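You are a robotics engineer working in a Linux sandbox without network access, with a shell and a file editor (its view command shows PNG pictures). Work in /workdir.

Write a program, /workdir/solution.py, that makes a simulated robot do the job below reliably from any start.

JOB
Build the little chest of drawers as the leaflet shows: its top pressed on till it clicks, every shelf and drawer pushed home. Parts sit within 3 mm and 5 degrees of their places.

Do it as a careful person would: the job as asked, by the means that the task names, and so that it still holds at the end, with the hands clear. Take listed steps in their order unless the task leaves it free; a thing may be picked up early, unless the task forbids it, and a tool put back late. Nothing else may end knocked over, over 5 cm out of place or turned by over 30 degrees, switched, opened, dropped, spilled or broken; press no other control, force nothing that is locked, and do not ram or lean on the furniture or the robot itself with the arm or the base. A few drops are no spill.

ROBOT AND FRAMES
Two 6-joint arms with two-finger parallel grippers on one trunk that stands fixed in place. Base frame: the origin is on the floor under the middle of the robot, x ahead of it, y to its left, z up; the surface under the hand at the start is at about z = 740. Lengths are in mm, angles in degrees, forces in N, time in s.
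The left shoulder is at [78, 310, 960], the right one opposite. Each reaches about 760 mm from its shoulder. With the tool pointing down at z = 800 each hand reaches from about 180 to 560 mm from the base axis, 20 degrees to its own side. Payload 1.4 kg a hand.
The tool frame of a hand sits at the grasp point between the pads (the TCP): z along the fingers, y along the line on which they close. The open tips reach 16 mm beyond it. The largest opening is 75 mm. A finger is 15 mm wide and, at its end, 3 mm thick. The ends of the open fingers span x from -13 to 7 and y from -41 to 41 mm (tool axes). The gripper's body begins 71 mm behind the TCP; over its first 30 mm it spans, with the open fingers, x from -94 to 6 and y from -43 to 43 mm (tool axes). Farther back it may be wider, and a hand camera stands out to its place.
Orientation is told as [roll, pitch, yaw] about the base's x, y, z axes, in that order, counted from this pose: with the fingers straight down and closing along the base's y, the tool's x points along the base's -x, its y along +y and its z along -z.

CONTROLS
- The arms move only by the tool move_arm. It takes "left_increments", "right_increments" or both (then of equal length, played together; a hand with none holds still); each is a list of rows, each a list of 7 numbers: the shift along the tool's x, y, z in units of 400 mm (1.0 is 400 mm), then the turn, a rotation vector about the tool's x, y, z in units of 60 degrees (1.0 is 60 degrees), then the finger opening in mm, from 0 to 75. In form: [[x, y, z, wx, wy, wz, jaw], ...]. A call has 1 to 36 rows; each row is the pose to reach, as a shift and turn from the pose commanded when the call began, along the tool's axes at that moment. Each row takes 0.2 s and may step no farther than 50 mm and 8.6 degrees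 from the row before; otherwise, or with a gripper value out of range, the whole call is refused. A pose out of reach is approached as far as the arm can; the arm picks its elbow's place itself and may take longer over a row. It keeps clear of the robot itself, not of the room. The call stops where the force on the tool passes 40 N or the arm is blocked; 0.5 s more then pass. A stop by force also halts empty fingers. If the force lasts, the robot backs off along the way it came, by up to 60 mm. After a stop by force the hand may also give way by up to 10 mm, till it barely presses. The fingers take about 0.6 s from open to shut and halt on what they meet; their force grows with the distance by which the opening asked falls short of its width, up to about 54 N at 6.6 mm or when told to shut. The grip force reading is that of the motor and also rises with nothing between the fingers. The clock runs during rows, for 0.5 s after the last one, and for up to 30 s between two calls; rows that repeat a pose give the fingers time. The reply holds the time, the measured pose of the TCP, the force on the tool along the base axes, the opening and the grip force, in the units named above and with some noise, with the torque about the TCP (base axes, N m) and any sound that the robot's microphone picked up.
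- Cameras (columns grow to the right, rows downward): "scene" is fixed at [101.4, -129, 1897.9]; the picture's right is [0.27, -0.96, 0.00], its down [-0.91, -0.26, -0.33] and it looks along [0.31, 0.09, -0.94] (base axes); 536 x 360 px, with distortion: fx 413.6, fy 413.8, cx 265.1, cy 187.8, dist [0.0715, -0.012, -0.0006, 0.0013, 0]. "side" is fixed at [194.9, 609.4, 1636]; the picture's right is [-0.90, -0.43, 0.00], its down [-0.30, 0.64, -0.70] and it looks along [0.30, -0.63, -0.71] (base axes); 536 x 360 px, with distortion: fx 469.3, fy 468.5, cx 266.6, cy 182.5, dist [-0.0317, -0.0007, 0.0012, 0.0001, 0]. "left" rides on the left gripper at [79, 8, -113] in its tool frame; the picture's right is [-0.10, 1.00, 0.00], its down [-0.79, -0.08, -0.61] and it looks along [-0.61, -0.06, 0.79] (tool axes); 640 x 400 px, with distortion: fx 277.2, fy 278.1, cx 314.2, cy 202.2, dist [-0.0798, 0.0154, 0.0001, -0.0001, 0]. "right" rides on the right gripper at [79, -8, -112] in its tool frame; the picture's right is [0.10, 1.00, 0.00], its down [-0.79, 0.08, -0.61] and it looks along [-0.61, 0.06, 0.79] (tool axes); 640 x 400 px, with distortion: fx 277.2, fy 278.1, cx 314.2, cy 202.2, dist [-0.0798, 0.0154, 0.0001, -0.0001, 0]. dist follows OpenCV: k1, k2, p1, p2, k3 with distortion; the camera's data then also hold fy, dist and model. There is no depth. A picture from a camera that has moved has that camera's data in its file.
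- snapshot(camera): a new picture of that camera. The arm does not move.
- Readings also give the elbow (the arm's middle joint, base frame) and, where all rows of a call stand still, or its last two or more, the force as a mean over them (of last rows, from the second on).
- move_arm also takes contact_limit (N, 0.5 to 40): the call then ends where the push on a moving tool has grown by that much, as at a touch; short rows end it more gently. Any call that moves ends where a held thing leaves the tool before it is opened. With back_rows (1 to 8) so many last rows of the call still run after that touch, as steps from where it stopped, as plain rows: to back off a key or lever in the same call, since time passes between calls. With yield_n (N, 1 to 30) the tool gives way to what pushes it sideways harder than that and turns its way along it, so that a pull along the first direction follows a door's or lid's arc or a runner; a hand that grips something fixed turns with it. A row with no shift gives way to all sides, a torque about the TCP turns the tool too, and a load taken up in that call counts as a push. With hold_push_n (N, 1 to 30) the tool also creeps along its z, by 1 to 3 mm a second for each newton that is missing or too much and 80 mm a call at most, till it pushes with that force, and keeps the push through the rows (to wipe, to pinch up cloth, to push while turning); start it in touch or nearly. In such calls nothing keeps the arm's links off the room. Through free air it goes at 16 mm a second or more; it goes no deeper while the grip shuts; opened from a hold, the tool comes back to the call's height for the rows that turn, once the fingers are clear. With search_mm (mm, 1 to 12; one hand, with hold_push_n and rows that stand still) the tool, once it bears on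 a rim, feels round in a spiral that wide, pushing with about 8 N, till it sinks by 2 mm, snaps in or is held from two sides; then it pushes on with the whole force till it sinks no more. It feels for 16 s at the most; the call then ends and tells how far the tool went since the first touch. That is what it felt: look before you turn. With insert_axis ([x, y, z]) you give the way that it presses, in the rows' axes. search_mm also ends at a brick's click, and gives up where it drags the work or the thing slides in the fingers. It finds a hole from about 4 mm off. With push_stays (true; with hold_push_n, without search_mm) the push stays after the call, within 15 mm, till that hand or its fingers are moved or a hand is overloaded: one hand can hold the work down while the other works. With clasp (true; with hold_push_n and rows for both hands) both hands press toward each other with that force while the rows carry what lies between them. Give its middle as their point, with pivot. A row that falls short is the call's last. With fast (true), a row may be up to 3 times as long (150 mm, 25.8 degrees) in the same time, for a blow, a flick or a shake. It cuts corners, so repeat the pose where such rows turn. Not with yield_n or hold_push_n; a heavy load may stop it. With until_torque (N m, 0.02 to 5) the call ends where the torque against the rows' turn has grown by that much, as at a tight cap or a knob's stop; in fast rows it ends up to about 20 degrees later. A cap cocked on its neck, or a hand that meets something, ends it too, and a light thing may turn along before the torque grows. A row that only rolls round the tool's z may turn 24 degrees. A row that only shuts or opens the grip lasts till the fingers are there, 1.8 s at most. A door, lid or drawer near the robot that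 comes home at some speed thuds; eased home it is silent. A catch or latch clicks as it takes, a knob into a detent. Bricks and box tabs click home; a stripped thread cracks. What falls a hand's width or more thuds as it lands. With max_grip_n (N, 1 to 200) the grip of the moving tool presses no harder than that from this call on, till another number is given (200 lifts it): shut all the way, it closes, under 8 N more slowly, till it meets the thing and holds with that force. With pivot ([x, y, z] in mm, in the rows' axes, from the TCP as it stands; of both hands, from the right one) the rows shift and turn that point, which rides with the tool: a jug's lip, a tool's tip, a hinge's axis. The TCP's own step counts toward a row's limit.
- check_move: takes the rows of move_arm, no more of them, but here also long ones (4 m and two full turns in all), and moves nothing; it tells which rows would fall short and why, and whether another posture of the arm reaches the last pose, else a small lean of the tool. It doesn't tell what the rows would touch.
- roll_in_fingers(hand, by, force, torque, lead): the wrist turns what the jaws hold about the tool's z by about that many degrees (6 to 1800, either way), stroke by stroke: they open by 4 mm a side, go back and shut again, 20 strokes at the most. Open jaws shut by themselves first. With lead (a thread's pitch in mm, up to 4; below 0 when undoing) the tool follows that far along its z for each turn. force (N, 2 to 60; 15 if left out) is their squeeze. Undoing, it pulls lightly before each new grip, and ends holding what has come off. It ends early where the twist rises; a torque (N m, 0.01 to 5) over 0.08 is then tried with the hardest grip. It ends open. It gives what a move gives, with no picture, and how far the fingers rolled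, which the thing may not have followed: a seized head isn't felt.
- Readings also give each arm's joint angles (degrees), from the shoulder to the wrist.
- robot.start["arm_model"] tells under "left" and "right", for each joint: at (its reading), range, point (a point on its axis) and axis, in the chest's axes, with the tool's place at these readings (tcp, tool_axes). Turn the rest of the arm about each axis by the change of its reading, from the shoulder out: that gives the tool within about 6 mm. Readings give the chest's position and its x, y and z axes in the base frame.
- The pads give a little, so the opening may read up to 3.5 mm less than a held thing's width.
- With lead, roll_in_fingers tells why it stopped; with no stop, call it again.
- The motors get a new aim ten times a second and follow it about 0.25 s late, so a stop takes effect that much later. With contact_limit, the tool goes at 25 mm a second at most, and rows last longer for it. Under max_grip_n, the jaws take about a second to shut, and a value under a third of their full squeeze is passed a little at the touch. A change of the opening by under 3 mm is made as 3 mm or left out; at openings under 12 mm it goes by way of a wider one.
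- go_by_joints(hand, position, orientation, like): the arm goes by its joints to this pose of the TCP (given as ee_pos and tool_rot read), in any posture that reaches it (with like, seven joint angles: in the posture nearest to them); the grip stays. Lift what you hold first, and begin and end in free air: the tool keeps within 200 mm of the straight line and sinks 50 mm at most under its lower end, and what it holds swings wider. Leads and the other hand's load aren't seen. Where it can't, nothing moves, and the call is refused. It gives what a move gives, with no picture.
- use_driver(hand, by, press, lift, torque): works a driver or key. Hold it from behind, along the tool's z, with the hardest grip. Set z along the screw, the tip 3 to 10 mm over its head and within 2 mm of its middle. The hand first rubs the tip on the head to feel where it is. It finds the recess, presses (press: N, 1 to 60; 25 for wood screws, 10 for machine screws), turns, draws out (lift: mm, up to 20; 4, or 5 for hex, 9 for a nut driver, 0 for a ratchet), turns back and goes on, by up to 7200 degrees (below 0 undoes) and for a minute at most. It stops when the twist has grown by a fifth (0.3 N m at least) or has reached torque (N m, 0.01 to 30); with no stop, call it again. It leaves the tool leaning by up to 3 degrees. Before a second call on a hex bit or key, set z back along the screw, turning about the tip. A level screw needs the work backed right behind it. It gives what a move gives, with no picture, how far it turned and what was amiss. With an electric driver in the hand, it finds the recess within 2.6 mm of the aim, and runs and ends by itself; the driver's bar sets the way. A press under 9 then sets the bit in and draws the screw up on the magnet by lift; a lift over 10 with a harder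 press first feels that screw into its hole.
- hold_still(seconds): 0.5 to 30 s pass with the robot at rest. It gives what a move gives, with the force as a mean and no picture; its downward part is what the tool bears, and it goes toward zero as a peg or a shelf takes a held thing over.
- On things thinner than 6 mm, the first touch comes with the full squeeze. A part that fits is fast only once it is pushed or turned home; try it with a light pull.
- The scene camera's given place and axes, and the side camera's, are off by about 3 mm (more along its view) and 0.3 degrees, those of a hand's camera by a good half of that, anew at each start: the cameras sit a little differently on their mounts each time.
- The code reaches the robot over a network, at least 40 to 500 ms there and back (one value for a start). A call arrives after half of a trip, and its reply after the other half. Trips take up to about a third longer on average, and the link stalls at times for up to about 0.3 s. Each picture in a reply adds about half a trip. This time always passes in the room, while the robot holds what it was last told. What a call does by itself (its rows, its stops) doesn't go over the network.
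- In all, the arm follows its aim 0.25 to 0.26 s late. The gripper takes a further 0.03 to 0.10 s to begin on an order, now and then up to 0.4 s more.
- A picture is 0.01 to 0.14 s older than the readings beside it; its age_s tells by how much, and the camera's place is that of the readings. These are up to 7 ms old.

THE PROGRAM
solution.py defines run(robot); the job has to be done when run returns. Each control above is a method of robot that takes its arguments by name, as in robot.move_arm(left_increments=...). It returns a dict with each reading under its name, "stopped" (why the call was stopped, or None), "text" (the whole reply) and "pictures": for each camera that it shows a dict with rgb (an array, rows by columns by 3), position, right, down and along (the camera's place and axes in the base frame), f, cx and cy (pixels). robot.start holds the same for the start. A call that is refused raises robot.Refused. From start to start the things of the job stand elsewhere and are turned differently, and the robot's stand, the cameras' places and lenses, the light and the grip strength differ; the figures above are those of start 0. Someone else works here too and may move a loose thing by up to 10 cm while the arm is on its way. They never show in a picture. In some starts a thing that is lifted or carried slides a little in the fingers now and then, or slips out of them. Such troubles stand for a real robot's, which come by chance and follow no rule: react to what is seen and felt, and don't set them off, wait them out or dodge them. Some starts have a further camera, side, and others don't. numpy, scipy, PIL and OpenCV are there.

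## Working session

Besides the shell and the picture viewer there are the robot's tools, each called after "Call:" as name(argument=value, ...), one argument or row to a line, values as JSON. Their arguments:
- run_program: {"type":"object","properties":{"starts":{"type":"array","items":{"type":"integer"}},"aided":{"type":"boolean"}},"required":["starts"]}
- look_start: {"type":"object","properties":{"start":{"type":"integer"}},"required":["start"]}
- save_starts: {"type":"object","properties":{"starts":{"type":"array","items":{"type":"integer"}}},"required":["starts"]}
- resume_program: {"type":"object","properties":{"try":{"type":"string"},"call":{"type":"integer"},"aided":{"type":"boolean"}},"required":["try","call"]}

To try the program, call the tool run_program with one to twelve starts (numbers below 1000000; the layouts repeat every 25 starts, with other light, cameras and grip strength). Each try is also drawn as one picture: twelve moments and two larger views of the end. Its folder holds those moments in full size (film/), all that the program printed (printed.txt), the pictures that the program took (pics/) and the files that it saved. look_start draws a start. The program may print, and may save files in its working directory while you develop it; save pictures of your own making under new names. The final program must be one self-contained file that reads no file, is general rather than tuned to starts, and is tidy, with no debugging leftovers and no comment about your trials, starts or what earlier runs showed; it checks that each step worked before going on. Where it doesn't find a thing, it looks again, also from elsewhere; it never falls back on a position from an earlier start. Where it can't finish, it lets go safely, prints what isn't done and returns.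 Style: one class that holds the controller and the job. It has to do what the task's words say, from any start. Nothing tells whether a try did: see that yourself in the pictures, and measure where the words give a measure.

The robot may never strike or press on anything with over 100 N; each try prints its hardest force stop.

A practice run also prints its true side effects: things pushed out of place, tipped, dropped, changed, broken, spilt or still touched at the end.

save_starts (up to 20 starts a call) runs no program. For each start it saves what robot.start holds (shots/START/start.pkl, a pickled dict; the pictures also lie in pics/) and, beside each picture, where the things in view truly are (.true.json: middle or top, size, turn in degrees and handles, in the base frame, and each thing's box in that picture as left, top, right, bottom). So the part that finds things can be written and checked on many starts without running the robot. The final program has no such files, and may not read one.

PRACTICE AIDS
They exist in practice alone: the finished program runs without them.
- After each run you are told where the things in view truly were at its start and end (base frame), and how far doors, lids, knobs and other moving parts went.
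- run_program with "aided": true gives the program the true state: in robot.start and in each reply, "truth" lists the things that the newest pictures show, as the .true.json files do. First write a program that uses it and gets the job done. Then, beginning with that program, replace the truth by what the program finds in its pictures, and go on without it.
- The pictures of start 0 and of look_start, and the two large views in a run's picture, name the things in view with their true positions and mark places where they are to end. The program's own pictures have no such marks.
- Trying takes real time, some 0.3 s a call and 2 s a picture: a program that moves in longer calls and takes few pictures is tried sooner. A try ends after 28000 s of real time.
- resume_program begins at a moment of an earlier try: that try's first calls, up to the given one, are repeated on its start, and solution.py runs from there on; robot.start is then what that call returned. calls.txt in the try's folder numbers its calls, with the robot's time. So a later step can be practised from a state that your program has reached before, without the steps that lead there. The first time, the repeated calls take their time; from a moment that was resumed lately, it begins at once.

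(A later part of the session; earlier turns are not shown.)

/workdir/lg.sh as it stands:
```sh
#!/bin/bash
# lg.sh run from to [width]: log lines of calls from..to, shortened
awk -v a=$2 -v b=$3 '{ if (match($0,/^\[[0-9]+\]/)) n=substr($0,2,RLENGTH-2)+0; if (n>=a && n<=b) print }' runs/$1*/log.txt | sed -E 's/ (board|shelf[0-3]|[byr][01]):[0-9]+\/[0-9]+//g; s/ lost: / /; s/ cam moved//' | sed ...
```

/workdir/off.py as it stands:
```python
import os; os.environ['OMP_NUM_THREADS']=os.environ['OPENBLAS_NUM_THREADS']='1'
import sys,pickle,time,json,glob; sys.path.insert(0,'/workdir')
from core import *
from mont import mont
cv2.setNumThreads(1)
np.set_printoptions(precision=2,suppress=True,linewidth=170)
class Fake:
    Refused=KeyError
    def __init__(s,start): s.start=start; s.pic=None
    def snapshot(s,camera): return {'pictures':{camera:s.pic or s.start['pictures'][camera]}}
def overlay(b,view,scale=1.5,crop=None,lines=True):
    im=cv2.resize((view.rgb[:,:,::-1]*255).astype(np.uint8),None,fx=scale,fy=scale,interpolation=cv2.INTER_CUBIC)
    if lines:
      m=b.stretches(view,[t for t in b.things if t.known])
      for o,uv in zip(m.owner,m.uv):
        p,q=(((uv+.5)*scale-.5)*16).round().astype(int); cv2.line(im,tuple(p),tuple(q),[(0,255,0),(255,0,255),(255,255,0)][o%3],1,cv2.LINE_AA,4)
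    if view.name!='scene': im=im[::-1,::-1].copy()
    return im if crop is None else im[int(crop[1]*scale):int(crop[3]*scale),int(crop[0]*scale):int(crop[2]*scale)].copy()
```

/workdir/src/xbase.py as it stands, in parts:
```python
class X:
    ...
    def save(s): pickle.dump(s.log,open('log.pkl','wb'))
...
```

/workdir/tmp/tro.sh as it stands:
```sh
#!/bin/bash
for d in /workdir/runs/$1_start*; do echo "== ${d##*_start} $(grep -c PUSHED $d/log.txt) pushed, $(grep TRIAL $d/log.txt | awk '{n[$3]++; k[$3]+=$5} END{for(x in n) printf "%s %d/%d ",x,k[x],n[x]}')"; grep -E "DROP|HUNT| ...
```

Call:
run_program(
  starts=[2068,2071,2061,2050,2051,2052,2065,2066],
  aided=true,
)

```text
start 2068: the program ran to its end; ended at 1856 s after 845 calls; force stops 0; side effects: none; picture: runs/029_start2068/film.png
truly, at the start (base frame, mm): chest side middle [506.0, 328.0, 833.0], turned -90.0 degrees; chest divider middle [500.0, 284.0, 833.0], turned -90.0 degrees; chest side middle [506.0, 240.0, 833.0], turned -90.0 degrees; chest back panel middle [500.0, 367.0, 820.0], turned 0.0 degrees; chest shelf middle [325.0, 350.0, 761.0], turned -90.0 degrees; chest shelf middle [325.0, 264.0, 761.0], turned -90.0 degrees; chest shelf middle [325.0, 178.0, 761.0], turned -90.0 degrees; chest shelf middle [325.0, 92.0, 761.0], turned -90.0 degrees; blue screw drawer middle [341.0, -430.0, 768.0], turned 9.0 degrees; blue screw drawer middle [493.0, -210.0, 768.0], turned -90.0 degrees; yellow screw drawer middle [278.0, -188.0, 768.0], turned 146.0 degrees; yellow screw drawer middle [538.0, -417.0, 768.0], turned 17.0 degrees; red screw drawer middle [493.0, -295.0, 768.0], turned -90.0 degrees; red screw drawer middle [238.0, -366.0, 766.0], turned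 -4.0 degrees; chest top middle [495.0, 127.0, 771.0], turned 0.0 degrees; chest parts board middle [415.0, -50.0, 755.0], turned -90.0 degrees
truly, at the end (base frame, mm): chest side middle [560.0, -19.0, 835.0], turned -140.0 degrees; chest divider middle [506.0, -57.0, 835.0], turned -140.0 degrees; chest side middle [460.0, -105.0, 835.0], turned -140.0 degrees; chest back panel middle [547.0, -105.0, 838.0], turned -140.0 degrees; chest shelf middle [531.0, -37.0, 861.0], turned -140.0 degrees; chest shelf middle [482.0, -80.0, 861.0], turned -140.0 degrees; chest shelf middle [532.0, -37.0, 815.0], turned -140.0 degrees; chest shelf middle [482.0, -80.0, 815.0], turned -140.0 degrees; blue screw drawer middle [478.0, -74.0, 792.0], turned -140.0 degrees; blue screw drawer middle [527.0, -32.0, 792.0], turned -139.0 degrees; yellow screw drawer middle [528.0, -32.0, 837.0], turned -140.0 degrees; yellow screw drawer middle [477.0, -74.0, 837.0], turned -140.0 degrees; red screw drawer middle [478.0, -74.0, 883.0], turned -140.0 degrees; red screw drawer middle [527.0, -32.0, 883.0], turned -140.0 degrees; chest top middle [506.0, -57.0, 926.0], turned 40.0 degrees; hinge box middle [310.0, -685.0, 748.0], turned -6.0 degrees

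start 2071: the program ran to its end; ended at 2385 s after 1083 calls; force stops 0; side effects: none; picture: runs/029_start2071/film.png
truly, at the start (base frame, mm): chest side middle [506.0, 278.0, 833.0], turned -90.0 degrees; chest divider middle [500.0, 234.0, 833.0], turned -90.0 degrees; chest side middle [506.0, 190.0, 833.0], turned -90.0 degrees; chest back panel middle [500.0, 317.0, 820.0], turned 0.0 degrees; chest shelf middle [325.0, 300.0, 761.0], turned -90.0 degrees; chest shelf middle [325.0, 214.0, 761.0], turned -90.0 degrees; chest shelf middle [325.0, 128.0, 761.0], turned -90.0 degrees; chest shelf middle [325.0, 42.0, 761.0], turned -90.0 degrees; blue screw drawer middle [267.0, -489.0, 768.0], turned 158.0 degrees; blue screw drawer middle [492.0, -260.0, 768.0], turned -90.0 degrees; yellow screw drawer middle [300.0, -264.0, 768.0], turned -176.0 degrees; yellow screw drawer middle [511.0, -458.0, 768.0], turned -95.0 degrees; red screw drawer middle [493.0, -345.0, 768.0], turned -90.0 degrees; red screw drawer middle [376.0, -441.0, 768.0], turned 3.0 degrees; chest top middle [495.0, 77.0, 771.0], turned 0.0 degrees; chest parts board middle [415.0, -100.0, 755.0], turned -90.0 degrees
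truly, at the end (base frame, mm): chest side middle [558.0, -23.0, 835.0], turned -134.0 degrees; chest divider middle [508.0, -67.0, 835.0], turned -134.0 degrees; chest side middle [466.0, -118.0, 835.0], turned -134.0 degrees; chest back panel middle [553.0, -110.0, 838.0], turned -134.0 degrees; chest shelf middle [532.0, -44.0, 861.0], turned -134.0 degrees; chest shelf middle [486.0, -91.0, 861.0], turned -134.0 degrees; chest shelf middle [531.0, -44.0, 815.0], turned -134.0 degrees; chest shelf middle [486.0, -91.0, 815.0], turned -135.0 degrees; blue screw drawer middle [527.0, -38.0, 792.0], turned 46.0 degrees; blue screw drawer middle [481.0, -86.0, 792.0], turned -134.0 degrees; yellow screw drawer middle [526.0, -39.0, 837.0], turned -134.0 degrees; yellow screw drawer middle [481.0, -86.0, 837.0], turned -135.0 degrees; red screw drawer middle [527.0, -38.0, 883.0], turned -134.0 degrees; red screw drawer middle [481.0, -86.0, 883.0], turned -134.0 degrees; chest top middle [508.0, -66.0, 926.0], turned 46.0 degrees; hinge box middle [310.0, -735.0, 748.0], turned -6.0 degrees

start 2061: the program ran to its end; ended at 2096 s after 785 calls; force stops 0; side effects: none; picture: runs/029_start2061/film.png
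truly, at the start (base frame, mm): chest side middle [556.0, 278.0, 833.0], turned -90.0 degrees; chest divider middle [550.0, 234.0, 833.0], turned -90.0 degrees; chest side middle [556.0, 190.0, 833.0], turned -90.0 degrees; chest back panel middle [550.0, 317.0, 820.0], turned 0.0 degrees; chest shelf middle [375.0, 300.0, 761.0], turned -90.0 degrees; chest shelf middle [375.0, 214.0, 761.0], turned -90.0 degrees; chest shelf middle [375.0, 128.0, 761.0], turned -90.0 degrees; chest shelf middle [375.0, 42.0, 761.0], turned -90.0 degrees; blue screw drawer middle [364.0, -351.0, 768.0], turned 71.0 degrees; blue screw drawer middle [542.0, -260.0, 768.0], turned -90.0 degrees; yellow screw drawer middle [371.0, -157.0, 768.0], turned 37.0 degrees; yellow screw drawer middle [515.0, -454.0, 768.0], turned -153.0 degrees; red screw drawer middle [543.0, -345.0, 768.0], turned -90.0 degrees; red screw drawer middle [352.0, -512.0, 768.0], turned 93.0 degrees; chest top middle [545.0, 77.0, 771.0], turned 0.0 degrees; chest parts board middle [465.0, -100.0, 755.0], turned -90.0 degrees
truly, at the end (base frame, mm): chest side middle [589.0, -27.0, 835.0], turned -135.0 degrees; chest divider middle [538.0, -69.0, 835.0], turned -135.0 degrees; chest side middle [496.0, -120.0, 835.0], turned -135.0 degrees; chest back panel middle [582.0, -113.0, 838.0], turned -135.0 degrees; chest shelf middle [562.0, -47.0, 861.0], turned -135.0 degrees; chest shelf middle [515.0, -93.0, 861.0], turned -135.0 degrees; chest shelf middle [562.0, -47.0, 815.0], turned -135.0 degrees; chest shelf middle [516.0, -93.0, 815.0], turned -135.0 degrees; blue screw drawer middle [558.0, -41.0, 792.0], turned -135.0 degrees; blue screw drawer middle [511.0, -88.0, 792.0], turned -135.0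 degrees; yellow screw drawer middle [511.0, -88.0, 837.0], turned -135.0 degrees; yellow screw drawer middle [558.0, -41.0, 837.0], turned -135.0 degrees; red screw drawer middle [558.0, -41.0, 883.0], turned -135.0 degrees; red screw drawer middle [511.0, -88.0, 883.0], turned -135.0 degrees; chest top middle [538.0, -69.0, 926.0], turned 45.0 degrees; hinge box middle [360.0, -735.0, 748.0], turned -6.0 degrees

start 2050: the program ran to its end; ended at 1993 s after 837 calls; force stops 0; side effects: none; picture: runs/029_start2050/film.png
truly, at the start (base frame, mm): chest side middle [556.0, 228.0, 833.0], turned -90.0 degrees; chest divider middle [550.0, 184.0, 833.0], turned -90.0 degrees; chest side middle [556.0, 140.0, 833.0], turned -90.0 degrees; chest back panel middle [550.0, 267.0, 820.0], turned 0.0 degrees; chest shelf middle [375.0, 250.0, 761.0], turned -90.0 degrees; chest shelf middle [375.0, 164.0, 761.0], turned -90.0 degrees; chest shelf middle [375.0, 78.0, 761.0], turned -90.0 degrees; chest shelf middle [375.0, -8.0, 761.0], turned -90.0 degrees; blue screw drawer middle [439.0, -551.0, 768.0], turned 160.0 degrees; blue screw drawer middle [542.0, -310.0, 768.0], turned -90.0 degrees; yellow screw drawer middle [381.0, -281.0, 768.0], turned -16.0 degrees; yellow screw drawer middle [552.0, -557.0, 768.0], turned -156.0 degrees; red screw drawer middle [543.0, -395.0, 768.0], turned -90.0 degrees; red screw drawer middle [383.0, -395.0, 768.0], turned -90.0 degrees; chest top middle [545.0, 27.0, 771.0], turned 0.0 degrees; hinge box middle [360.0, -785.0, 748.0], turned -6.0 degrees
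truly, at the end (base frame, mm): chest side middle [588.0, -64.0, 835.0], turned -134.0 degrees; chest divider middle [538.0, -107.0, 835.0], turned -134.0 degrees; chest side middle [497.0, -159.0, 835.0], turned -134.0 degrees; chest back panel middle [583.0, -151.0, 838.0], turned -134.0 degrees; chest shelf middle [562.0, -85.0, 861.0], turned -134.0 degrees; chest shelf middle [516.0, -132.0, 861.0], turned -134.0 degrees; chest shelf middle [562.0, -85.0, 815.0], turned -134.0 degrees; chest shelf middle [516.0, -132.0, 815.0], turned -134.0 degrees; blue screw drawer middle [557.0, -79.0, 792.0], turned -134.0 degrees; blue screw drawer middle [511.0, -127.0, 792.0], turned -134.0 degrees; yellow screw drawer middle [557.0, -79.0, 837.0], turned -134.0 degrees; yellow screw drawer middle [511.0, -127.0, 837.0], turned -134.0 degrees; red screw drawer middle [511.0, -127.0, 883.0], turned -134.0 degrees; red screw drawer middle [557.0, -80.0, 883.0], turned -134.0 degrees; chest top middle [538.0, -107.0, 926.0], turned 46.0 degrees

start 2051: the program ran to its end; ended at 724 s after 361 calls; force stops 0; side effects: none; picture: runs/029_start2051/film.png
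truly, at the start (base frame, mm): chest side middle [556.0, 278.0, 833.0], turned -90.0 degrees; chest divider middle [550.0, 234.0, 833.0], turned -90.0 degrees; chest side middle [556.0, 190.0, 833.0], turned -90.0 degrees; chest back panel middle [550.0, 317.0, 820.0], turned 0.0 degrees; chest shelf middle [375.0, 300.0, 761.0], turned -90.0 degrees; chest shelf middle [375.0, 214.0, 761.0], turned -90.0 degrees; chest shelf middle [375.0, 128.0, 761.0], turned -90.0 degrees; chest shelf middle [375.0, 42.0, 761.0], turned -90.0 degrees; blue screw drawer middle [304.0, -359.0, 768.0], turned 165.0 degrees; blue screw drawer middle [542.0, -260.0, 768.0], turned -90.0 degrees; yellow screw drawer middle [373.0, -141.0, 768.0], turned -104.0 degrees; yellow screw drawer middle [523.0, -501.0, 768.0], turned 157.0 degrees; red screw drawer middle [568.0, -357.0, 768.0], turned -75.0 degrees; red screw drawer middle [407.0, -281.0, 768.0], turned 175.0 degrees; chest top middle [545.0, 77.0, 771.0], turned 0.0 degrees; hinge box middle [360.0, -735.0, 748.0], turned -6.0 degrees
truly, at the end (base frame, mm): chest side middle [582.0, -8.0, 835.0], turned -136.0 degrees; chest divider middle [530.0, -50.0, 835.0], turned -136.0 degrees; chest side middle [487.0, -100.0, 835.0], turned -136.0 degrees; chest back panel middle [573.0, -95.0, 838.0], turned -136.0 degrees; chest shelf middle [375.0, 300.0, 761.0], turned -90.0 degrees; chest shelf middle [356.0, 232.0, 761.0], turned -91.0 degrees; chest shelf middle [555.0, -28.0, 815.0], turned -136.0 degrees; chest shelf middle [508.0, -73.0, 815.0], turned -136.0 degrees; blue screw drawer middle [304.0, -359.0, 768.0], turned 165.0 degrees; blue screw drawer middle [542.0, -260.0, 768.0], turned -90.0 degrees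; yellow screw drawer middle [373.0, -141.0, 768.0], turned -104.0 degrees; yellow screw drawer middle [523.0, -501.0, 768.0], turned 158.0 degrees; red screw drawer middle [568.0, -357.0, 768.0], turned -75.0 degrees; red screw drawer middle [407.0, -281.0, 768.0], turned 175.0 degrees; chest top middle [530.0, -50.0, 926.0], turned 44.0 degrees; hinge box middle [360.0, -735.0, 748.0], turned -6.0 degrees
Not done: slide a wood shelf in, and all that follows.

start 2052: the program ran to its end; ended at 1647 s after 797 calls; force stops 0; side effects: none; picture: runs/029_start2052/film.png
truly, at the start (base frame, mm): chest side middle [556.0, 178.0, 833.0], turned -90.0 degrees; chest divider middle [550.0, 134.0, 833.0], turned -90.0 degrees; chest side middle [556.0, 90.0, 833.0], turned -90.0 degrees; chest back panel middle [550.0, 217.0, 820.0], turned 0.0 degrees; chest shelf middle [375.0, 200.0, 761.0], turned -90.0 degrees; chest shelf middle [375.0, 114.0, 761.0], turned -90.0 degrees; chest shelf middle [375.0, 28.0, 761.0], turned -90.0 degrees; chest shelf middle [375.0, -58.0, 761.0], turned -90.0 degrees; blue screw drawer middle [316.0, -536.0, 768.0], turned 164.0 degrees; blue screw drawer middle [542.0, -360.0, 768.0], turned -90.0 degrees; yellow screw drawer middle [382.0, -360.0, 768.0], turned -90.0 degrees; yellow screw drawer middle [545.0, -560.0, 768.0], turned 149.0 degrees; red screw drawer middle [543.0, -445.0, 768.0], turned -90.0 degrees; red screw drawer middle [340.0, -206.0, 768.0], turned 12.0 degrees; chest top middle [545.0, -23.0, 771.0], turned 0.0 degrees; chest parts board middle [465.0, -200.0, 755.0], turned -90.0 degrees
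truly, at the end (base frame, mm): chest side middle [584.0, -113.0, 835.0], turned -134.0 degrees; chest divider middle [533.0, -156.0, 835.0], turned -135.0 degrees; chest side middle [491.0, -207.0, 835.0], turned -135.0 degrees; chest back panel middle [578.0, -199.0, 838.0], turned -135.0 degrees; chest shelf middle [557.0, -133.0, 861.0], turned -135.0 degrees; chest shelf middle [511.0, -180.0, 861.0], turned -135.0 degrees; chest shelf middle [557.0, -133.0, 815.0], turned -134.0 degrees; chest shelf middle [511.0, -180.0, 815.0], turned -135.0 degrees; blue screw drawer middle [506.0, -175.0, 792.0], turned -134.0 degrees; blue screw drawer middle [552.0, -128.0, 792.0], turned -134.0 degrees; yellow screw drawer middle [506.0, -176.0, 837.0], turned -135.0 degrees; yellow screw drawer middle [552.0, -128.0, 837.0], turned -135.0 degrees; red screw drawer middle [506.0, -176.0, 883.0], turned -135.0 degrees; red screw drawer middle [553.0, -128.0, 883.0], turned -135.0 degrees; chest top middle [533.0, -156.0, 926.0], turned 46.0 degrees

start 2065: the program ran to its end; ended at 2035 s after 865 calls; force stops 0; side effects: none; picture: runs/029_start2065/film.png
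truly, at the start (base frame, mm): chest side middle [556.0, 178.0, 833.0], turned -90.0 degrees; chest divider middle [550.0, 134.0, 833.0], turned -90.0 degrees; chest side middle [556.0, 90.0, 833.0], turned -90.0 degrees; chest back panel middle [550.0, 217.0, 820.0], turned 0.0 degrees; chest shelf middle [375.0, 200.0, 761.0], turned -90.0 degrees; chest shelf middle [375.0, 114.0, 761.0], turned -90.0 degrees; chest shelf middle [375.0, 28.0, 761.0], turned -90.0 degrees; chest shelf middle [375.0, -58.0, 761.0], turned -90.0 degrees; blue screw drawer middle [380.0, -626.0, 768.0], turned -91.0 degrees; blue screw drawer middle [542.0, -360.0, 768.0], turned -90.0 degrees; yellow screw drawer middle [346.0, -199.0, 768.0], turned -42.0 degrees; yellow screw drawer middle [618.0, -600.0, 768.0], turned 26.0 degrees; red screw drawer middle [543.0, -445.0, 768.0], turned -90.0 degrees; red screw drawer middle [337.0, -388.0, 768.0], turned 64.0 degrees; chest top middle [545.0, -23.0, 771.0], turned 0.0 degrees; chest parts board middle [465.0, -200.0, 755.0], turned -90.0 degrees
truly, at the end (base frame, mm): chest side middle [591.0, -118.0, 835.0], turned -134.0 degrees; chest divider middle [541.0, -161.0, 835.0], turned -134.0 degrees; chest side middle [499.0, -213.0, 835.0], turned -134.0 degrees; chest back panel middle [586.0, -204.0, 838.0], turned -134.0 degrees; chest shelf middle [564.0, -138.0, 861.0], turned -134.0 degrees; chest shelf middle [519.0, -186.0, 861.0], turned -134.0 degrees; chest shelf middle [564.0, -138.0, 815.0], turned -134.0 degrees; chest shelf middle [518.0, -186.0, 815.0], turned -134.0 degrees; blue screw drawer middle [560.0, -133.0, 792.0], turned -134.0 degrees; blue screw drawer middle [513.0, -181.0, 792.0], turned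 -134.0 degrees; yellow screw drawer middle [560.0, -133.0, 837.0], turned -134.0 degrees; yellow screw drawer middle [513.0, -181.0, 837.0], turned -134.0 degrees; red screw drawer middle [513.0, -181.0, 883.0], turned -134.0 degrees; red screw drawer middle [560.0, -133.0, 883.0], turned -134.0 degrees; chest top middle [541.0, -161.0, 926.0], turned 46.0 degrees

start 2066: the program ran to its end; ended at 143 s after 61 calls; force stops 0; side effects: none; picture: runs/029_start2066/film.png
truly, at the start (base frame, mm): chest side middle [556.0, 228.0, 833.0], turned -90.0 degrees; chest divider middle [550.0, 184.0, 833.0], turned -90.0 degrees; chest side middle [556.0, 140.0, 833.0], turned -90.0 degrees; chest back panel middle [550.0, 267.0, 820.0], turned 0.0 degrees; chest shelf middle [375.0, 250.0, 761.0], turned -90.0 degrees; chest shelf middle [375.0, 164.0, 761.0], turned -90.0 degrees; chest shelf middle [375.0, 78.0, 761.0], turned -90.0 degrees; chest shelf middle [375.0, -8.0, 761.0], turned -90.0 degrees; blue screw drawer middle [332.0, -493.0, 768.0], turned -69.0 degrees; blue screw drawer middle [542.0, -310.0, 768.0], turned -90.0 degrees; yellow screw drawer middle [336.0, -170.0, 768.0], turned -114.0 degrees; yellow screw drawer middle [564.0, -546.0, 768.0], turned 167.0 degrees; red screw drawer middle [543.0, -395.0, 768.0], turned -90.0 degrees; red screw drawer middle [395.0, -323.0, 768.0], turned 57.0 degrees; chest top middle [545.0, 27.0, 771.0], turned 0.0 degrees; chest parts board middle [465.0, -150.0, 755.0], turned -90.0 degrees
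truly, at the end (base frame, mm): chest side middle [556.0, 228.0, 833.0], turned -90.0 degrees; chest divider middle [550.0, 184.0, 833.0], turned -90.0 degrees; chest side middle [556.0, 140.0, 833.0], turned -90.0 degrees; chest back panel middle [550.0, 267.0, 820.0], turned 0.0 degrees; chest shelf middle [375.0, 250.0, 761.0], turned -90.0 degrees; chest shelf middle [375.0, 164.0, 761.0], turned -90.0 degrees; chest shelf middle [375.0, 78.0, 761.0], turned -90.0 degrees; chest shelf middle [375.0, -8.0, 761.0], turned -90.0 degrees; blue screw drawer middle [332.0, -493.0, 768.0], turned -69.0 degrees; blue screw drawer middle [543.0, -310.0, 768.0], turned -90.0 degrees; yellow screw drawer middle [336.0, -170.0, 768.0], turned -114.0 degrees; yellow screw drawer middle [564.0, -546.0, 768.0], turned 167.0 degrees; red screw drawer middle [543.0, -395.0, 768.0], turned -90.0 degrees; red screw drawer middle [395.0, -323.0, 768.0], turned 57.0 degrees; chest top middle [375.0, 124.0, 786.0], turned 1.0 degrees
Not done: set the plinth, and all that follows.
```

```bash
cd /workdir; tmp/tro.sh 029 14 120 | grep -v SLID; cat runs/029_start2071/printed.txt | cut -c1-120 | uniq -c | head
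```

```text
== 2050 10 pushed, Dr 2/2 B 1/1 S 5/5 T 1/1 Dy 2/2 U 3/4 Db 2/2 
[253] FORCE [4.5, 1.7, 20.7]
[255] FORCE [2.3, 3.0, 22.4]
== 2051 2 pushed, B 1/1 S 2/2 T 1/1 U 3/3 
[190] back down the back has slid in the fingers
[346] wood shelf in something holds the left arm up
[355] wood shelf in the fingers missed the shelf
[358] wood shelf in the shelf is not where it was +
[360] wood shelf in no hand can get at the shelf + + +
== 2052 10 pushed, Dr 2/2 B 1/1 S 4/4 T 1/1 Dy 2/2 U 3/3 Db 2/2 
[212] FORCE [3.5, 2.0, 21.4]
== 2061 10 pushed, Dr 2/2 B 1/1 S 4/4 T 1/1 Dy 2/2 U 3/3 Db 2/2 
== 2065 10 pushed, Dr 2/2 B 1/1 S 4/4 T 1/1 Dy 2/3 U 3/3 Db 2/2 
[232] FORCE [-1.4, -0.3, 20.5]
[635] yellow drawer in something holds the left arm up
== 2066 0 pushed, 
[54] set the plinth the right hand cannot get at the plinth + + + + + + +
== 2068 10 pushed, Dr 2/2 B 1/1 S 4/4 T 1/1 Dy 2/2 U 3/3 Db 2/2 
[141] left side the left side has slid in the fingers
[235] FORCE [-7.0, -3.4, 18.9]
[803] red drawer in the drawer has slid in the fingers
== 2071 11 pushed, Dr 2/2 B 1/1 S 4/4 T 1/1 Dy 2/2 U 3/3 Db 2/2 
[546] HUNT b1 4 [569.4, -154.3, 956.5] -101.93 up [2.3, 8.8, -4.2] 6s
[577] blue drawer in the drawer is not to be found
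[587] HUNT b1 4 [568.2, -154.2, 959.0] -102.08 up [2.3, 8.8, -4.2] 6s
[618] blue drawer in the drawer is not to be found
[626] HUNT b1 3 [464.8, -65.9, 1002.2] -119.83 up [9.5, -2.1, -2.3] 4s
[657] blue drawer in the drawer is not to be found
[665] HUNT b1 3 [517.4, -163.2, 975.3] -114.50 up [5.4, -7.2, 4.4] 4s
[696] blue drawer in the drawer is not to be found
[709] HUNT b1 5 [524.6, -182.6, 954.7] 52.49 up [-7.5, 5.3, 4.1] 7s
[740] blue drawer in the drawer is not to be found
[753] HUNT b1 5 [495.9, 72.6, 955.4] 60.29 up [2.6, -9.6, -0.6] 6s
[784] blue drawer in the drawer is not to be found
[794] HUNT b1 4 [262.3, -504.0, 774.2] 67.67 up [-0.4, 1.0, -9.9] 6s
[798] blue drawer in the drawer is not where it was
```

```bash
cd /workdir; ./lg.sh 029_start2066 36 56 170 | grep -v route | head -20; ./lg.sh 029_start2051 338 361 170 | grep -v "route" | head -40; grep -E "b1" runs/029_start2071/log.txt | grep -vE "look|HUNT" | cut -c1-130 | awk 'NR<12'; ./lg.sh 029_start2071 790 830 150 | grep -v "look\|route\|settle" | head -20
```

```text
[36] search b1 False [535.3, -255.3, 749.1] -1.46
[36] grip l top w 16 1 [0.0, 0.0, 39.0] [0.0, 0.4, -0.9] at [547.1, 24.1, 748.5] -89.96 up [0.0, 0.0, 1.0]
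[38] look l  1.3 0.17 plint:105/75 top:126/79 right:80/56 lost:b1 0.1s
[39] settle l 1 err [0.1, -2.0, -1.3] [0.1, 0.2, -0.1]
[40] look l  0.9 0.09 plint:117/63 top:136/75 right:61/60 divid:1/89 lost:b1 0.1s
[42] settle l 2 err [-0.1, 0.6, -1.4] [-0.0, 0.1, 0.1]
[43] jaw l 0 15.50 58.90
[44] SETDOWN l top [-90.0, 271.0, 15.0] -89.80 [0.0, 0.0, 1.0]
[46] look l  2.2 0.23 plint:101/74 top:189/76 divid:2/91 left:33/64 back:26/23 lost:b1 0.1s
[47] settle l 1 err [-1.8, 0.3, -0.4] [-0.0, 0.0, -0.1]
[50] jaw l 40 39.70 0.00
[52] look l  0.2 0.15 plint:99/76 top:147/75 right:37/63 divid:1/93 left:24/67 back:27/25 lost:b1 0.2s
[52] CHECKPOINT s2 real 117 wait 54 cpu 27
[52] STEP set the plinth
[54] search b1 False [535.2, -255.3, 749.1] -1.46
[54] TROUBLE set the plinth the right hand cannot get at the plinth
[55] search b1 False [535.2, -255.3, 749.1] -1.46
[55] TROUBLE set the plinth the right hand cannot get at the plinth
[56] search b1 False [535.2, -255.3, 749.1] -1.47
[56] TROUBLE set the plinth the right hand cannot get at the plinth
[339] look l  0.7 0.05 plint:46/54 top:3/50 right:45/72 divid:29/54 left:15/88 back:4/61 0.1s
[340] look r  0.1 0.01 plint:18/85 top:108/55 right:54/50 divid:15/63 left:8/77 0.1s
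[340]   support shelf1 0.65
[340] PUSHED shelf1 19 [-0.4, -0.0, -0.2] chest moved 1.6 0.4
[340] CHECKPOINT s10 real 459 wait 377 cpu 50
[340] STEP slide a wood shelf in
[340] grip l shelf2 w 60 0.40 [16.8, 0.0, 15.1] [0.3, 0.0, -1.0] at [373.0, 229.2, 755.1] 0.07 up [0.0, 0.3, 1.0]
[343] look l  0.5 0.22 plint:21/63 divid:29/68 left:13/57 0.2s
[344] settle l 1 err [-0.0, 0.0, 0.7] [0.0, 0.0, 0.1]
[345] look l  0.3 0.09 plint:18/70 divid:22/60 left:16/70 0.4s
[346] TROUBLE slide a wood shelf in something holds the left arm up
[347] grip l shelf2 w 60 0.40 [41.8, 0.0, 15.1] [0.3, 0.0, -1.0] at [376.3, 238.3, 755.0] -0.75 up [0.0, 0.3, 1.0]
[349] look l  0.5 0.08 plint:27/69 divid:11/66 left:39/82 0.4s
[350] settle l 1 err [-1.0, 1.7, -1.3] [0.2, 0.3, 0.1]
[351] look l  0.1 0.12 plint:20/73 divid:2/62 left:23/85 0.4s
[353] settle l 2 err [9.7, -1.8, 6.5] [-0.3, -2.2, 0.2]
[354] jaw l 0 0.00 45.20
[355] jaw l 74 73.80 0.00
[355] TROUBLE slide a wood shelf in the fingers missed the shelf
[356] grip l shelf2 w 60 0.40 [-20.0, 0.0, 15.5] [0.0, 0.0, -1.0] at [376.4, 238.5, 754.9] -0.64 up [0.0, 0.3, 1.0]
[358] look l  1.6 0.36 plint:19/86 divid:12/71 left:4/79 0.3s
[358] TROUBLE slide a wood shelf in the shelf is not where it was
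[358] grip l shelf2 w 60 0.40 [16.8, 0.0, 15.1] [0.3, 0.0, -1.0] at [353.4, 230.6, 754.9] -1.07 up [0.0, 0.3, 1.0]
[360] look l  0.5 0.10 plint:15/67 divid:26/69 left:1/69 0.4s
[360] TROUBLE slide a wood shelf in the shelf is not where it was
[360] TROUBLE slide a wood shelf in no hand can get at the shelf
[360] TROUBLE slide a wood shelf in no hand can get at the shelf
[360] TROUBLE slide a wood shelf in no hand can get at the shelf
[360] TROUBLE slide a wood shelf in no hand can get at the shelf
[360] CHECKPOINT s11 real 484 wait 398 cpu 55
[5] search b1 False [0.0, 0.0, 0.0] 0.00
[5] board [414.3, -96.8] 0.05 lost:b1
[11] search b1 True [496.4, -208.2, 748.9] -1.12
[54] search b1 False [502.7, -218.0, 748.0] 180.00
[67] search b1 False [502.7, -218.0, 748.0] -180.00
[96] search b1 False [502.8, -217.9, 747.9] 180.00
[127] search b1 False [502.8, -217.9, 747.9] 180.00
[158] search b1 False [502.8, -217.9, 747.9] -180.00
[200] search b1 False [502.7, -217.9, 747.9] 180.00
[230] search b1 False [502.7, -217.9, 747.9] -180.00
[292] search b1 False [502.7, -217.9, 747.9] 180.00
[794] HUNT b1 4 [262.3, -504.0, 774.2] 67.67 up [-0.4, 1.0, -9.9] 6s
[796] grip r b1 w 52 0.40 [-38.4, -0.0, 20.2] [-0.3, 0.0, 1.0] at [259.8, -499.7, 789.9] 66.57 up [-0.1, 0.0, -1.0]
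[798] TROUBLE slide a blue drawer in the drawer is not where it was
[798] grip r b1 w 52 0.40 [40.0, 0.0, 20.0] [-0.0, 0.0, 1.0] at [261.3, -498.5, 788.9] -112.66 up [0.1, -0.0, -1.0]
[804] jaw r 0 51.50 59.50
[805] HANDOVER r b1
[809] grip l b1 w 52 1 [-47.0, 0.0, 28.0] [0.7, 0.0, -0.7] at [329.5, -11.6, 888.8] -130.08 up [-0.9, 0.2, -0.3]
[815] jaw l 0 51.80 58.20
[816] jaw r 75 75.00 0.00
[818] handed 10s
[826]   support b1 0.53
[826]   offset b1 [1.2, -2.6, 1.3]
[829]   support b1 0.55
[829]   offset b1 [-0.2, 0.5, -0.8]
```

```bash
cd /workdir; for r in 2071 2066; do echo $r; grep -E "^\[([0-9]|[1-3][0-9])\] (search|board)" runs/029_start$r/log.txt | grep -E " b[01] |board" | cut -c1-80; grep -E "^\[([0-9]|[1-4][0-9])\] look" runs/029_start$r/log.txt | sed -E 's/ (cam moved|board|plint|top|right|divid|left|back|shelf.|[yr][01]):?[0-9./ ]*//g' | awk '{printf "%s%s %s %s; ",$1,$3,$4,$5}'; echo; done; python view.py 029_start2071 3 0.8 5a 11a 13a 24a 26a 52a; cp tmp/a.png tmp/b.png; python view.py 029_start2066 3 0.8 5a 24a 26a 34a 36a 54a; grep -E "shelf2" runs/029_start2051/log.txt | grep look | sed -E 's/^(\[[0-9]+\]) look (.).* (shelf2:[0-9/]+).*/\1\2\3/' | sed 's/shelf2//' | tail -32 | tr '\n' ' '
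```

```text
2071
[5] search b0 True [496.6, -267.5, 749.0] 0.59
[5] search b1 False [0.0, 0.0, 0.0] 0.00
[5] board [414.3, -96.8] 0.05 lost:b1
[11] search b1 True [496.4, -208.2, 748.9] -1.12
[7]l board:139/64top:98/76divid:40/37back:13/29shelf1:37/81shelf3:50/73 b0:44/72y1:40/87r1:37/71; [9]l board:158/66top:67/83divid:31/43back:43/10shelf1:51/75shelf3:21/88r0:10/83 lost:b1; [11]l board:44/76top:110/83divid:45/36shelf1:11/93b0:35/62y1:11/82r1:26/66 lost:b1; [13]l board:67/53top:95/85divid:86/68back:35/21shelf1:8/94b0:19/80 b1:13/44y1:39/76r1:23/71; [15]l board:63/72top:75/83divid:22/48shelf1:40/74shelf3:44/78 b0:41/72; [17]l board:31/51top:89/80divid:83/48 b0:39/65; [19]l board:9/71top:145/81shelf2:63/73 b0:14/79; [22]r board:123/54top:42/81divid:47/46back:15/44shelf1:34/78shelf3:32/80 b0:25/74; [24]r board:59/58top:18/80shelf1:13/65shelf3:9/73 b0:39/65; [26]r board:32/54b0:81/78 b1:51/27r0:92/80lost:; [28]r board:32/44top:47/75 b0:52/79; [30]r board:18/50top:149/72shelf2:29/65 b0:45/72; [32]r board:58/66top:104/81divid:27/48back:16/43shelf1:46/75shelf3:41/77 b0:43/69; [34]r board:36/78top:114/77divid:18/32shelf0:31/87shelf2:42/82lost: 0.1s; [37]l board:52/61top:151/82divid:18/44 b1:19/7; [39]l board:57/57top:155/82divid:6/74 b1:13/4; [44]l board:55/63top:179/62left:65/64shelf0:30/71shelf2:30/82b0:33/57 b1:41/25lost:; 
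2066
[5] search b0 True [553.9, -315.7, 749.0] -0.03
[5] search b1 False [0.0, 0.0, 0.0] 0.00
[5] board [463.8, -147.1] 0.28 lost:b1
[11] search b1 True [536.9, -254.2, 749.0] -0.98
[15] search b1 False [535.2, -255.5, 749.2] -1.52
[15] search b1 False [535.2, -255.5, 749.2] -1.52
[17] search b1 False [535.2, -255.6, 749.1] -1.54
[19] search b1 False [535.2, -255.6, 749.1] -1.54
[26] search b1 False [535.3, -255.3, 749.1] -1.47
[28] search b1 False [535.3, -255.3, 749.1] -1.47
[30] search b1 False [535.3, -255.3, 749.1] -1.46
[32] search b1 False [535.3, -255.2, 749.1] -1.46
[34] search b1 False [535.3, -255.2, 749.1] -1.46
[36] search b1 False [535.3, -255.3, 749.1] -1.46
[7]l board:141/50top:83/69divid:71/42shelf0:40/68shelf2:37/79b0:44/51y1:28/53r1:39/52 lost:b1; [9]l board:150/54top:68/73divid:25/38back:43/8shelf1:47/65shelf3:18/90 b0:2/56r0:18/58; [11]l board:52/70top:109/74divid:54/25shelf1:47/69b0:35/56y1:11/51r1:26/68 lost:b1; [13]l board:66/45top:97/71divid:88/60back:36/17shelf1:37/71b0:14/71 b1:12/36y1:28/65r1:18/49; [15]l board:64/72top:78/71divid:21/52shelf1:55/69shelf3:44/62 b0:38/52; [17]l board:37/37top:88/72divid:74/49 b0:52/47y1:39/58r1:39/54; [19]l board:11/80top:154/71shelf1:6/77 b0:21/66y1:25/63r1:25/65; [22]r board:106/49top:66/84divid:50/59back:14/10shelf1:41/75shelf3:30/79 b0:42/75y1:66/61r1:59/76; [24]r board:49/43top:17/88shelf1:14/68shelf3:10/75 b0:44/78y1:94/63r1:41/78; [26]r board:31/22b0:89/82r0:28/77lost:b1 0.1s; [28]r board:24/12top:51/75 b0:56/79y1:63/68r1:77/72; [30]r board:17/40top:154/70shelf1:9/71 b0:52/75y1:4/66r1:33/78; [32]r board:59/68top:108/80divid:27/43back:16/29shelf1:52/77shelf3:45/71 b0:44/63lost:b1; [34]r board:34/72top:115/76divid:16/45shelf0:44/84shelf2:28/88lost:b1 0.1s; [38]l board:47/35top:126/79lost:b1 0.1s; [40]l board:47/49top:136/75divid:1/89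 lost:b1; [46]l board:28/62top:189/76left:33/64shelf0:65/83shelf2:8/67b0:26/37lost:b1 0.1s; 
[264]r:23/76 [268]r:29/77 [271]r:31/81 [275]l:25/71 [276]r:9/72 [281]r:20/65 [283]r:14/79 [285]r:13/69 [287]r:15/58 [289]r:19/65 [291]r:19/65 [297]l:37/46 [299]l:37/60 [306]r:19/31 [309]r:24/61 [313]r:24/63 [316]r:24/63 [320]l:10/15 [321]r:16/73 [327]r:20/60 [329]r:21/66 [331]r:23/70 [333]r:24/72 [335]r:24/70 [337]r:23/72 [340]r:18/78 [343]l:35/45 [345]l:46/42 [349]l:33/31 [351]l:40/40 [358]l:69/63 [360]l:74/91 Traceback (most recent call last):
  File "/workdir/view.py", line 23, in <module>
    m=c[-1] if c[-1] in 'abn' else 'a'; b,v,s=load(run,int(c.rstrip('abn')),'before' if m=='b' else 'after',R)
                                              ~~~~^^^^^^^^^^^^^^^^^^^^^^^^^^^^^^^^^^^^^^^^^^^^^^^^^^^^^^^^^^^^
  File "/workdir/view.py", line 9, in load
    d=glob.glob(f'runs/{run}*')[0]; R=R or states(run); k=[i for i,s in enumerate(R) if s['call']==call][-1]; s=R[k]
                                                          ~~~~~~~~~~~~~~~~~~~~~~~~~~~~~~~~~~~~~~~~~~~~~~^^^^
IndexError: list index out of range
Traceback (most recent call last):
  File "/workdir/view.py", line 23, in <module>
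    m=c[-1] if c[-1] in 'abn' else 'a'; b,v,s=load(run,int(c.rstrip('abn')),'before' if m=='b' else 'after',R)
                                              ~~~~^^^^^^^^^^^^^^^^^^^^^^^^^^^^^^^^^^^^^^^^^^^^^^^^^^^^^^^^^^^^
  File "/workdir/view.py", line 9, in load
    d=glob.glob(f'runs/{run}*')[0]; R=R or states(run); k=[i for i,s in enumerate(R) if s['call']==call][-1]; s=R[k]
                                                          ~~~~~~~~~~~~~~~~~~~~~~~~~~~~~~~~~~~~~~~~~~~~~~^^^^
IndexError: list index out of range
```

View /workdir/tmp/b.png

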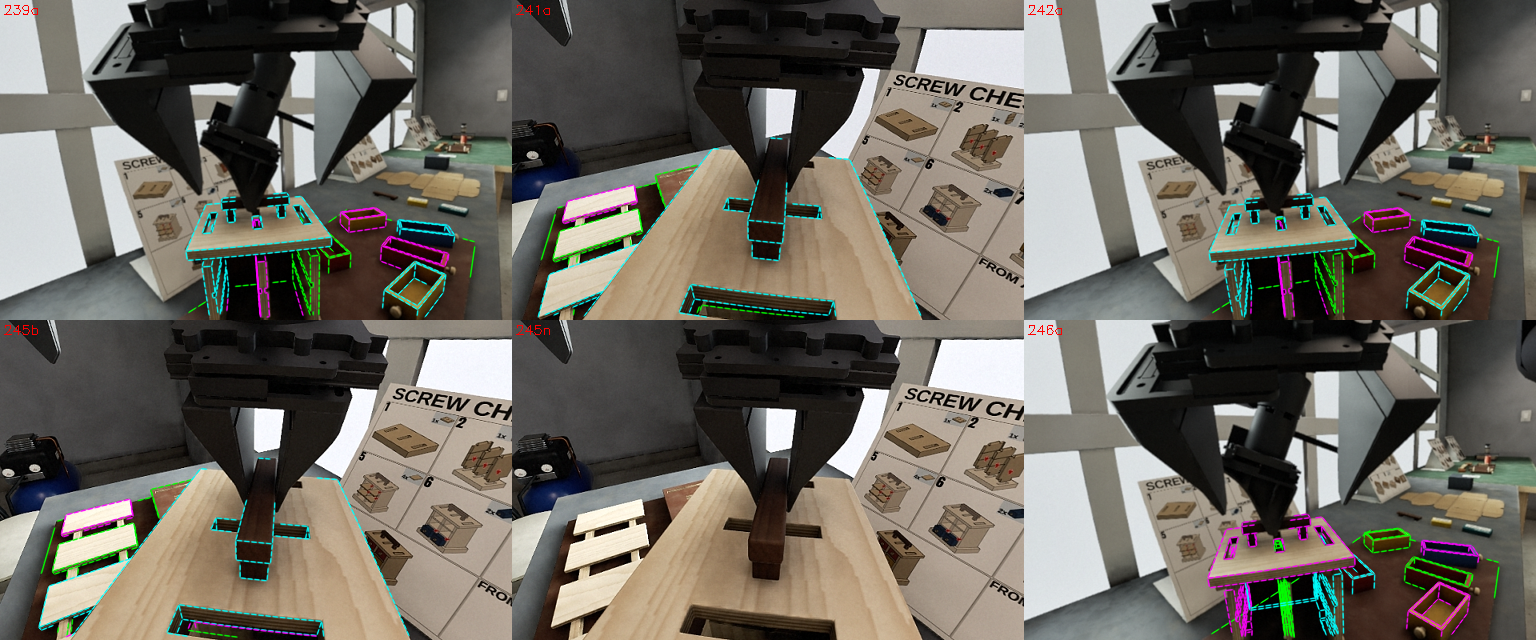

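View /workdir/tmp/a.png

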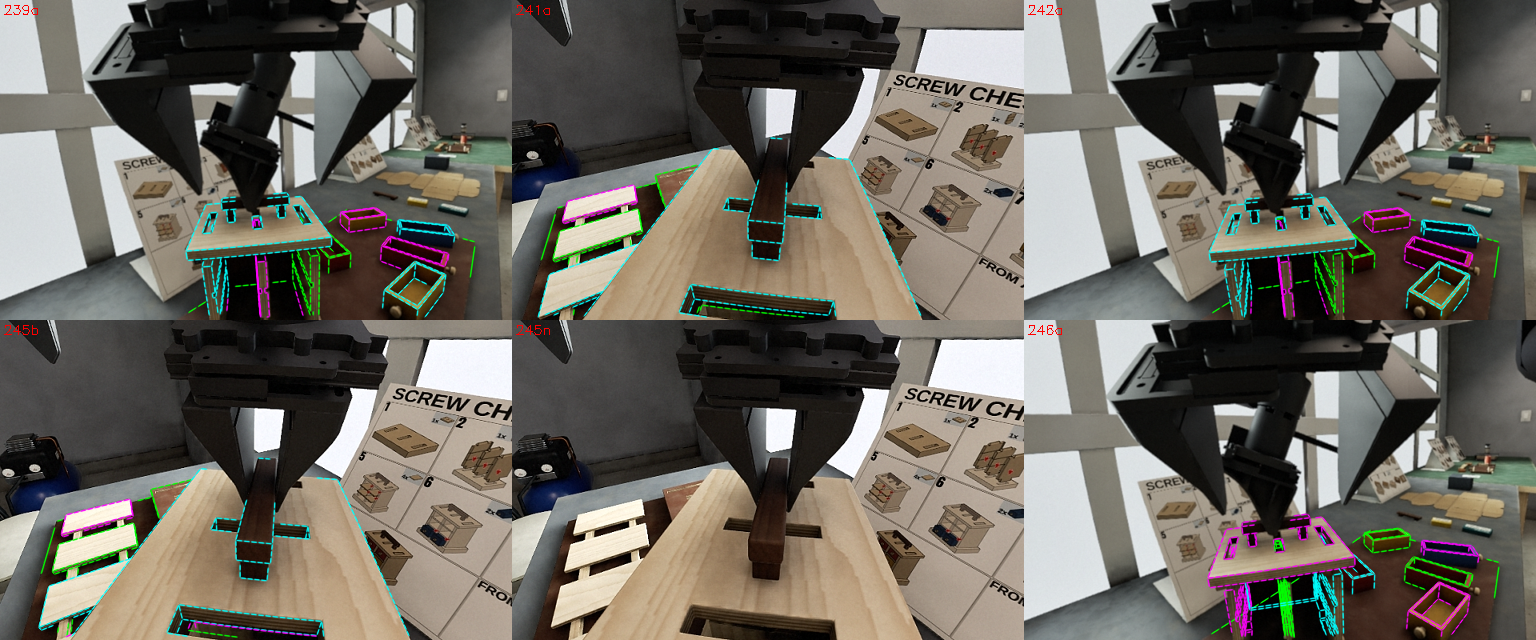

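```bash
cd /workdir
python view.py 029_start2066 3 0.8 5a 13a 24a; cp tmp/a.png tmp/b.png; python view.py 029_start2051 3 0.8 297b 297a 299a; python -c "
from PIL import Image
a=Image.open('tmp/b.png');b=Image.open('tmp/a.png');im=Image.new('RGB',(max(a.width,b.width),a.height+b.height));im.paste(a,(0,0));im.paste(b,(0,a.height));im.save('tmp/a.png')"
```

```text
(no output)
```

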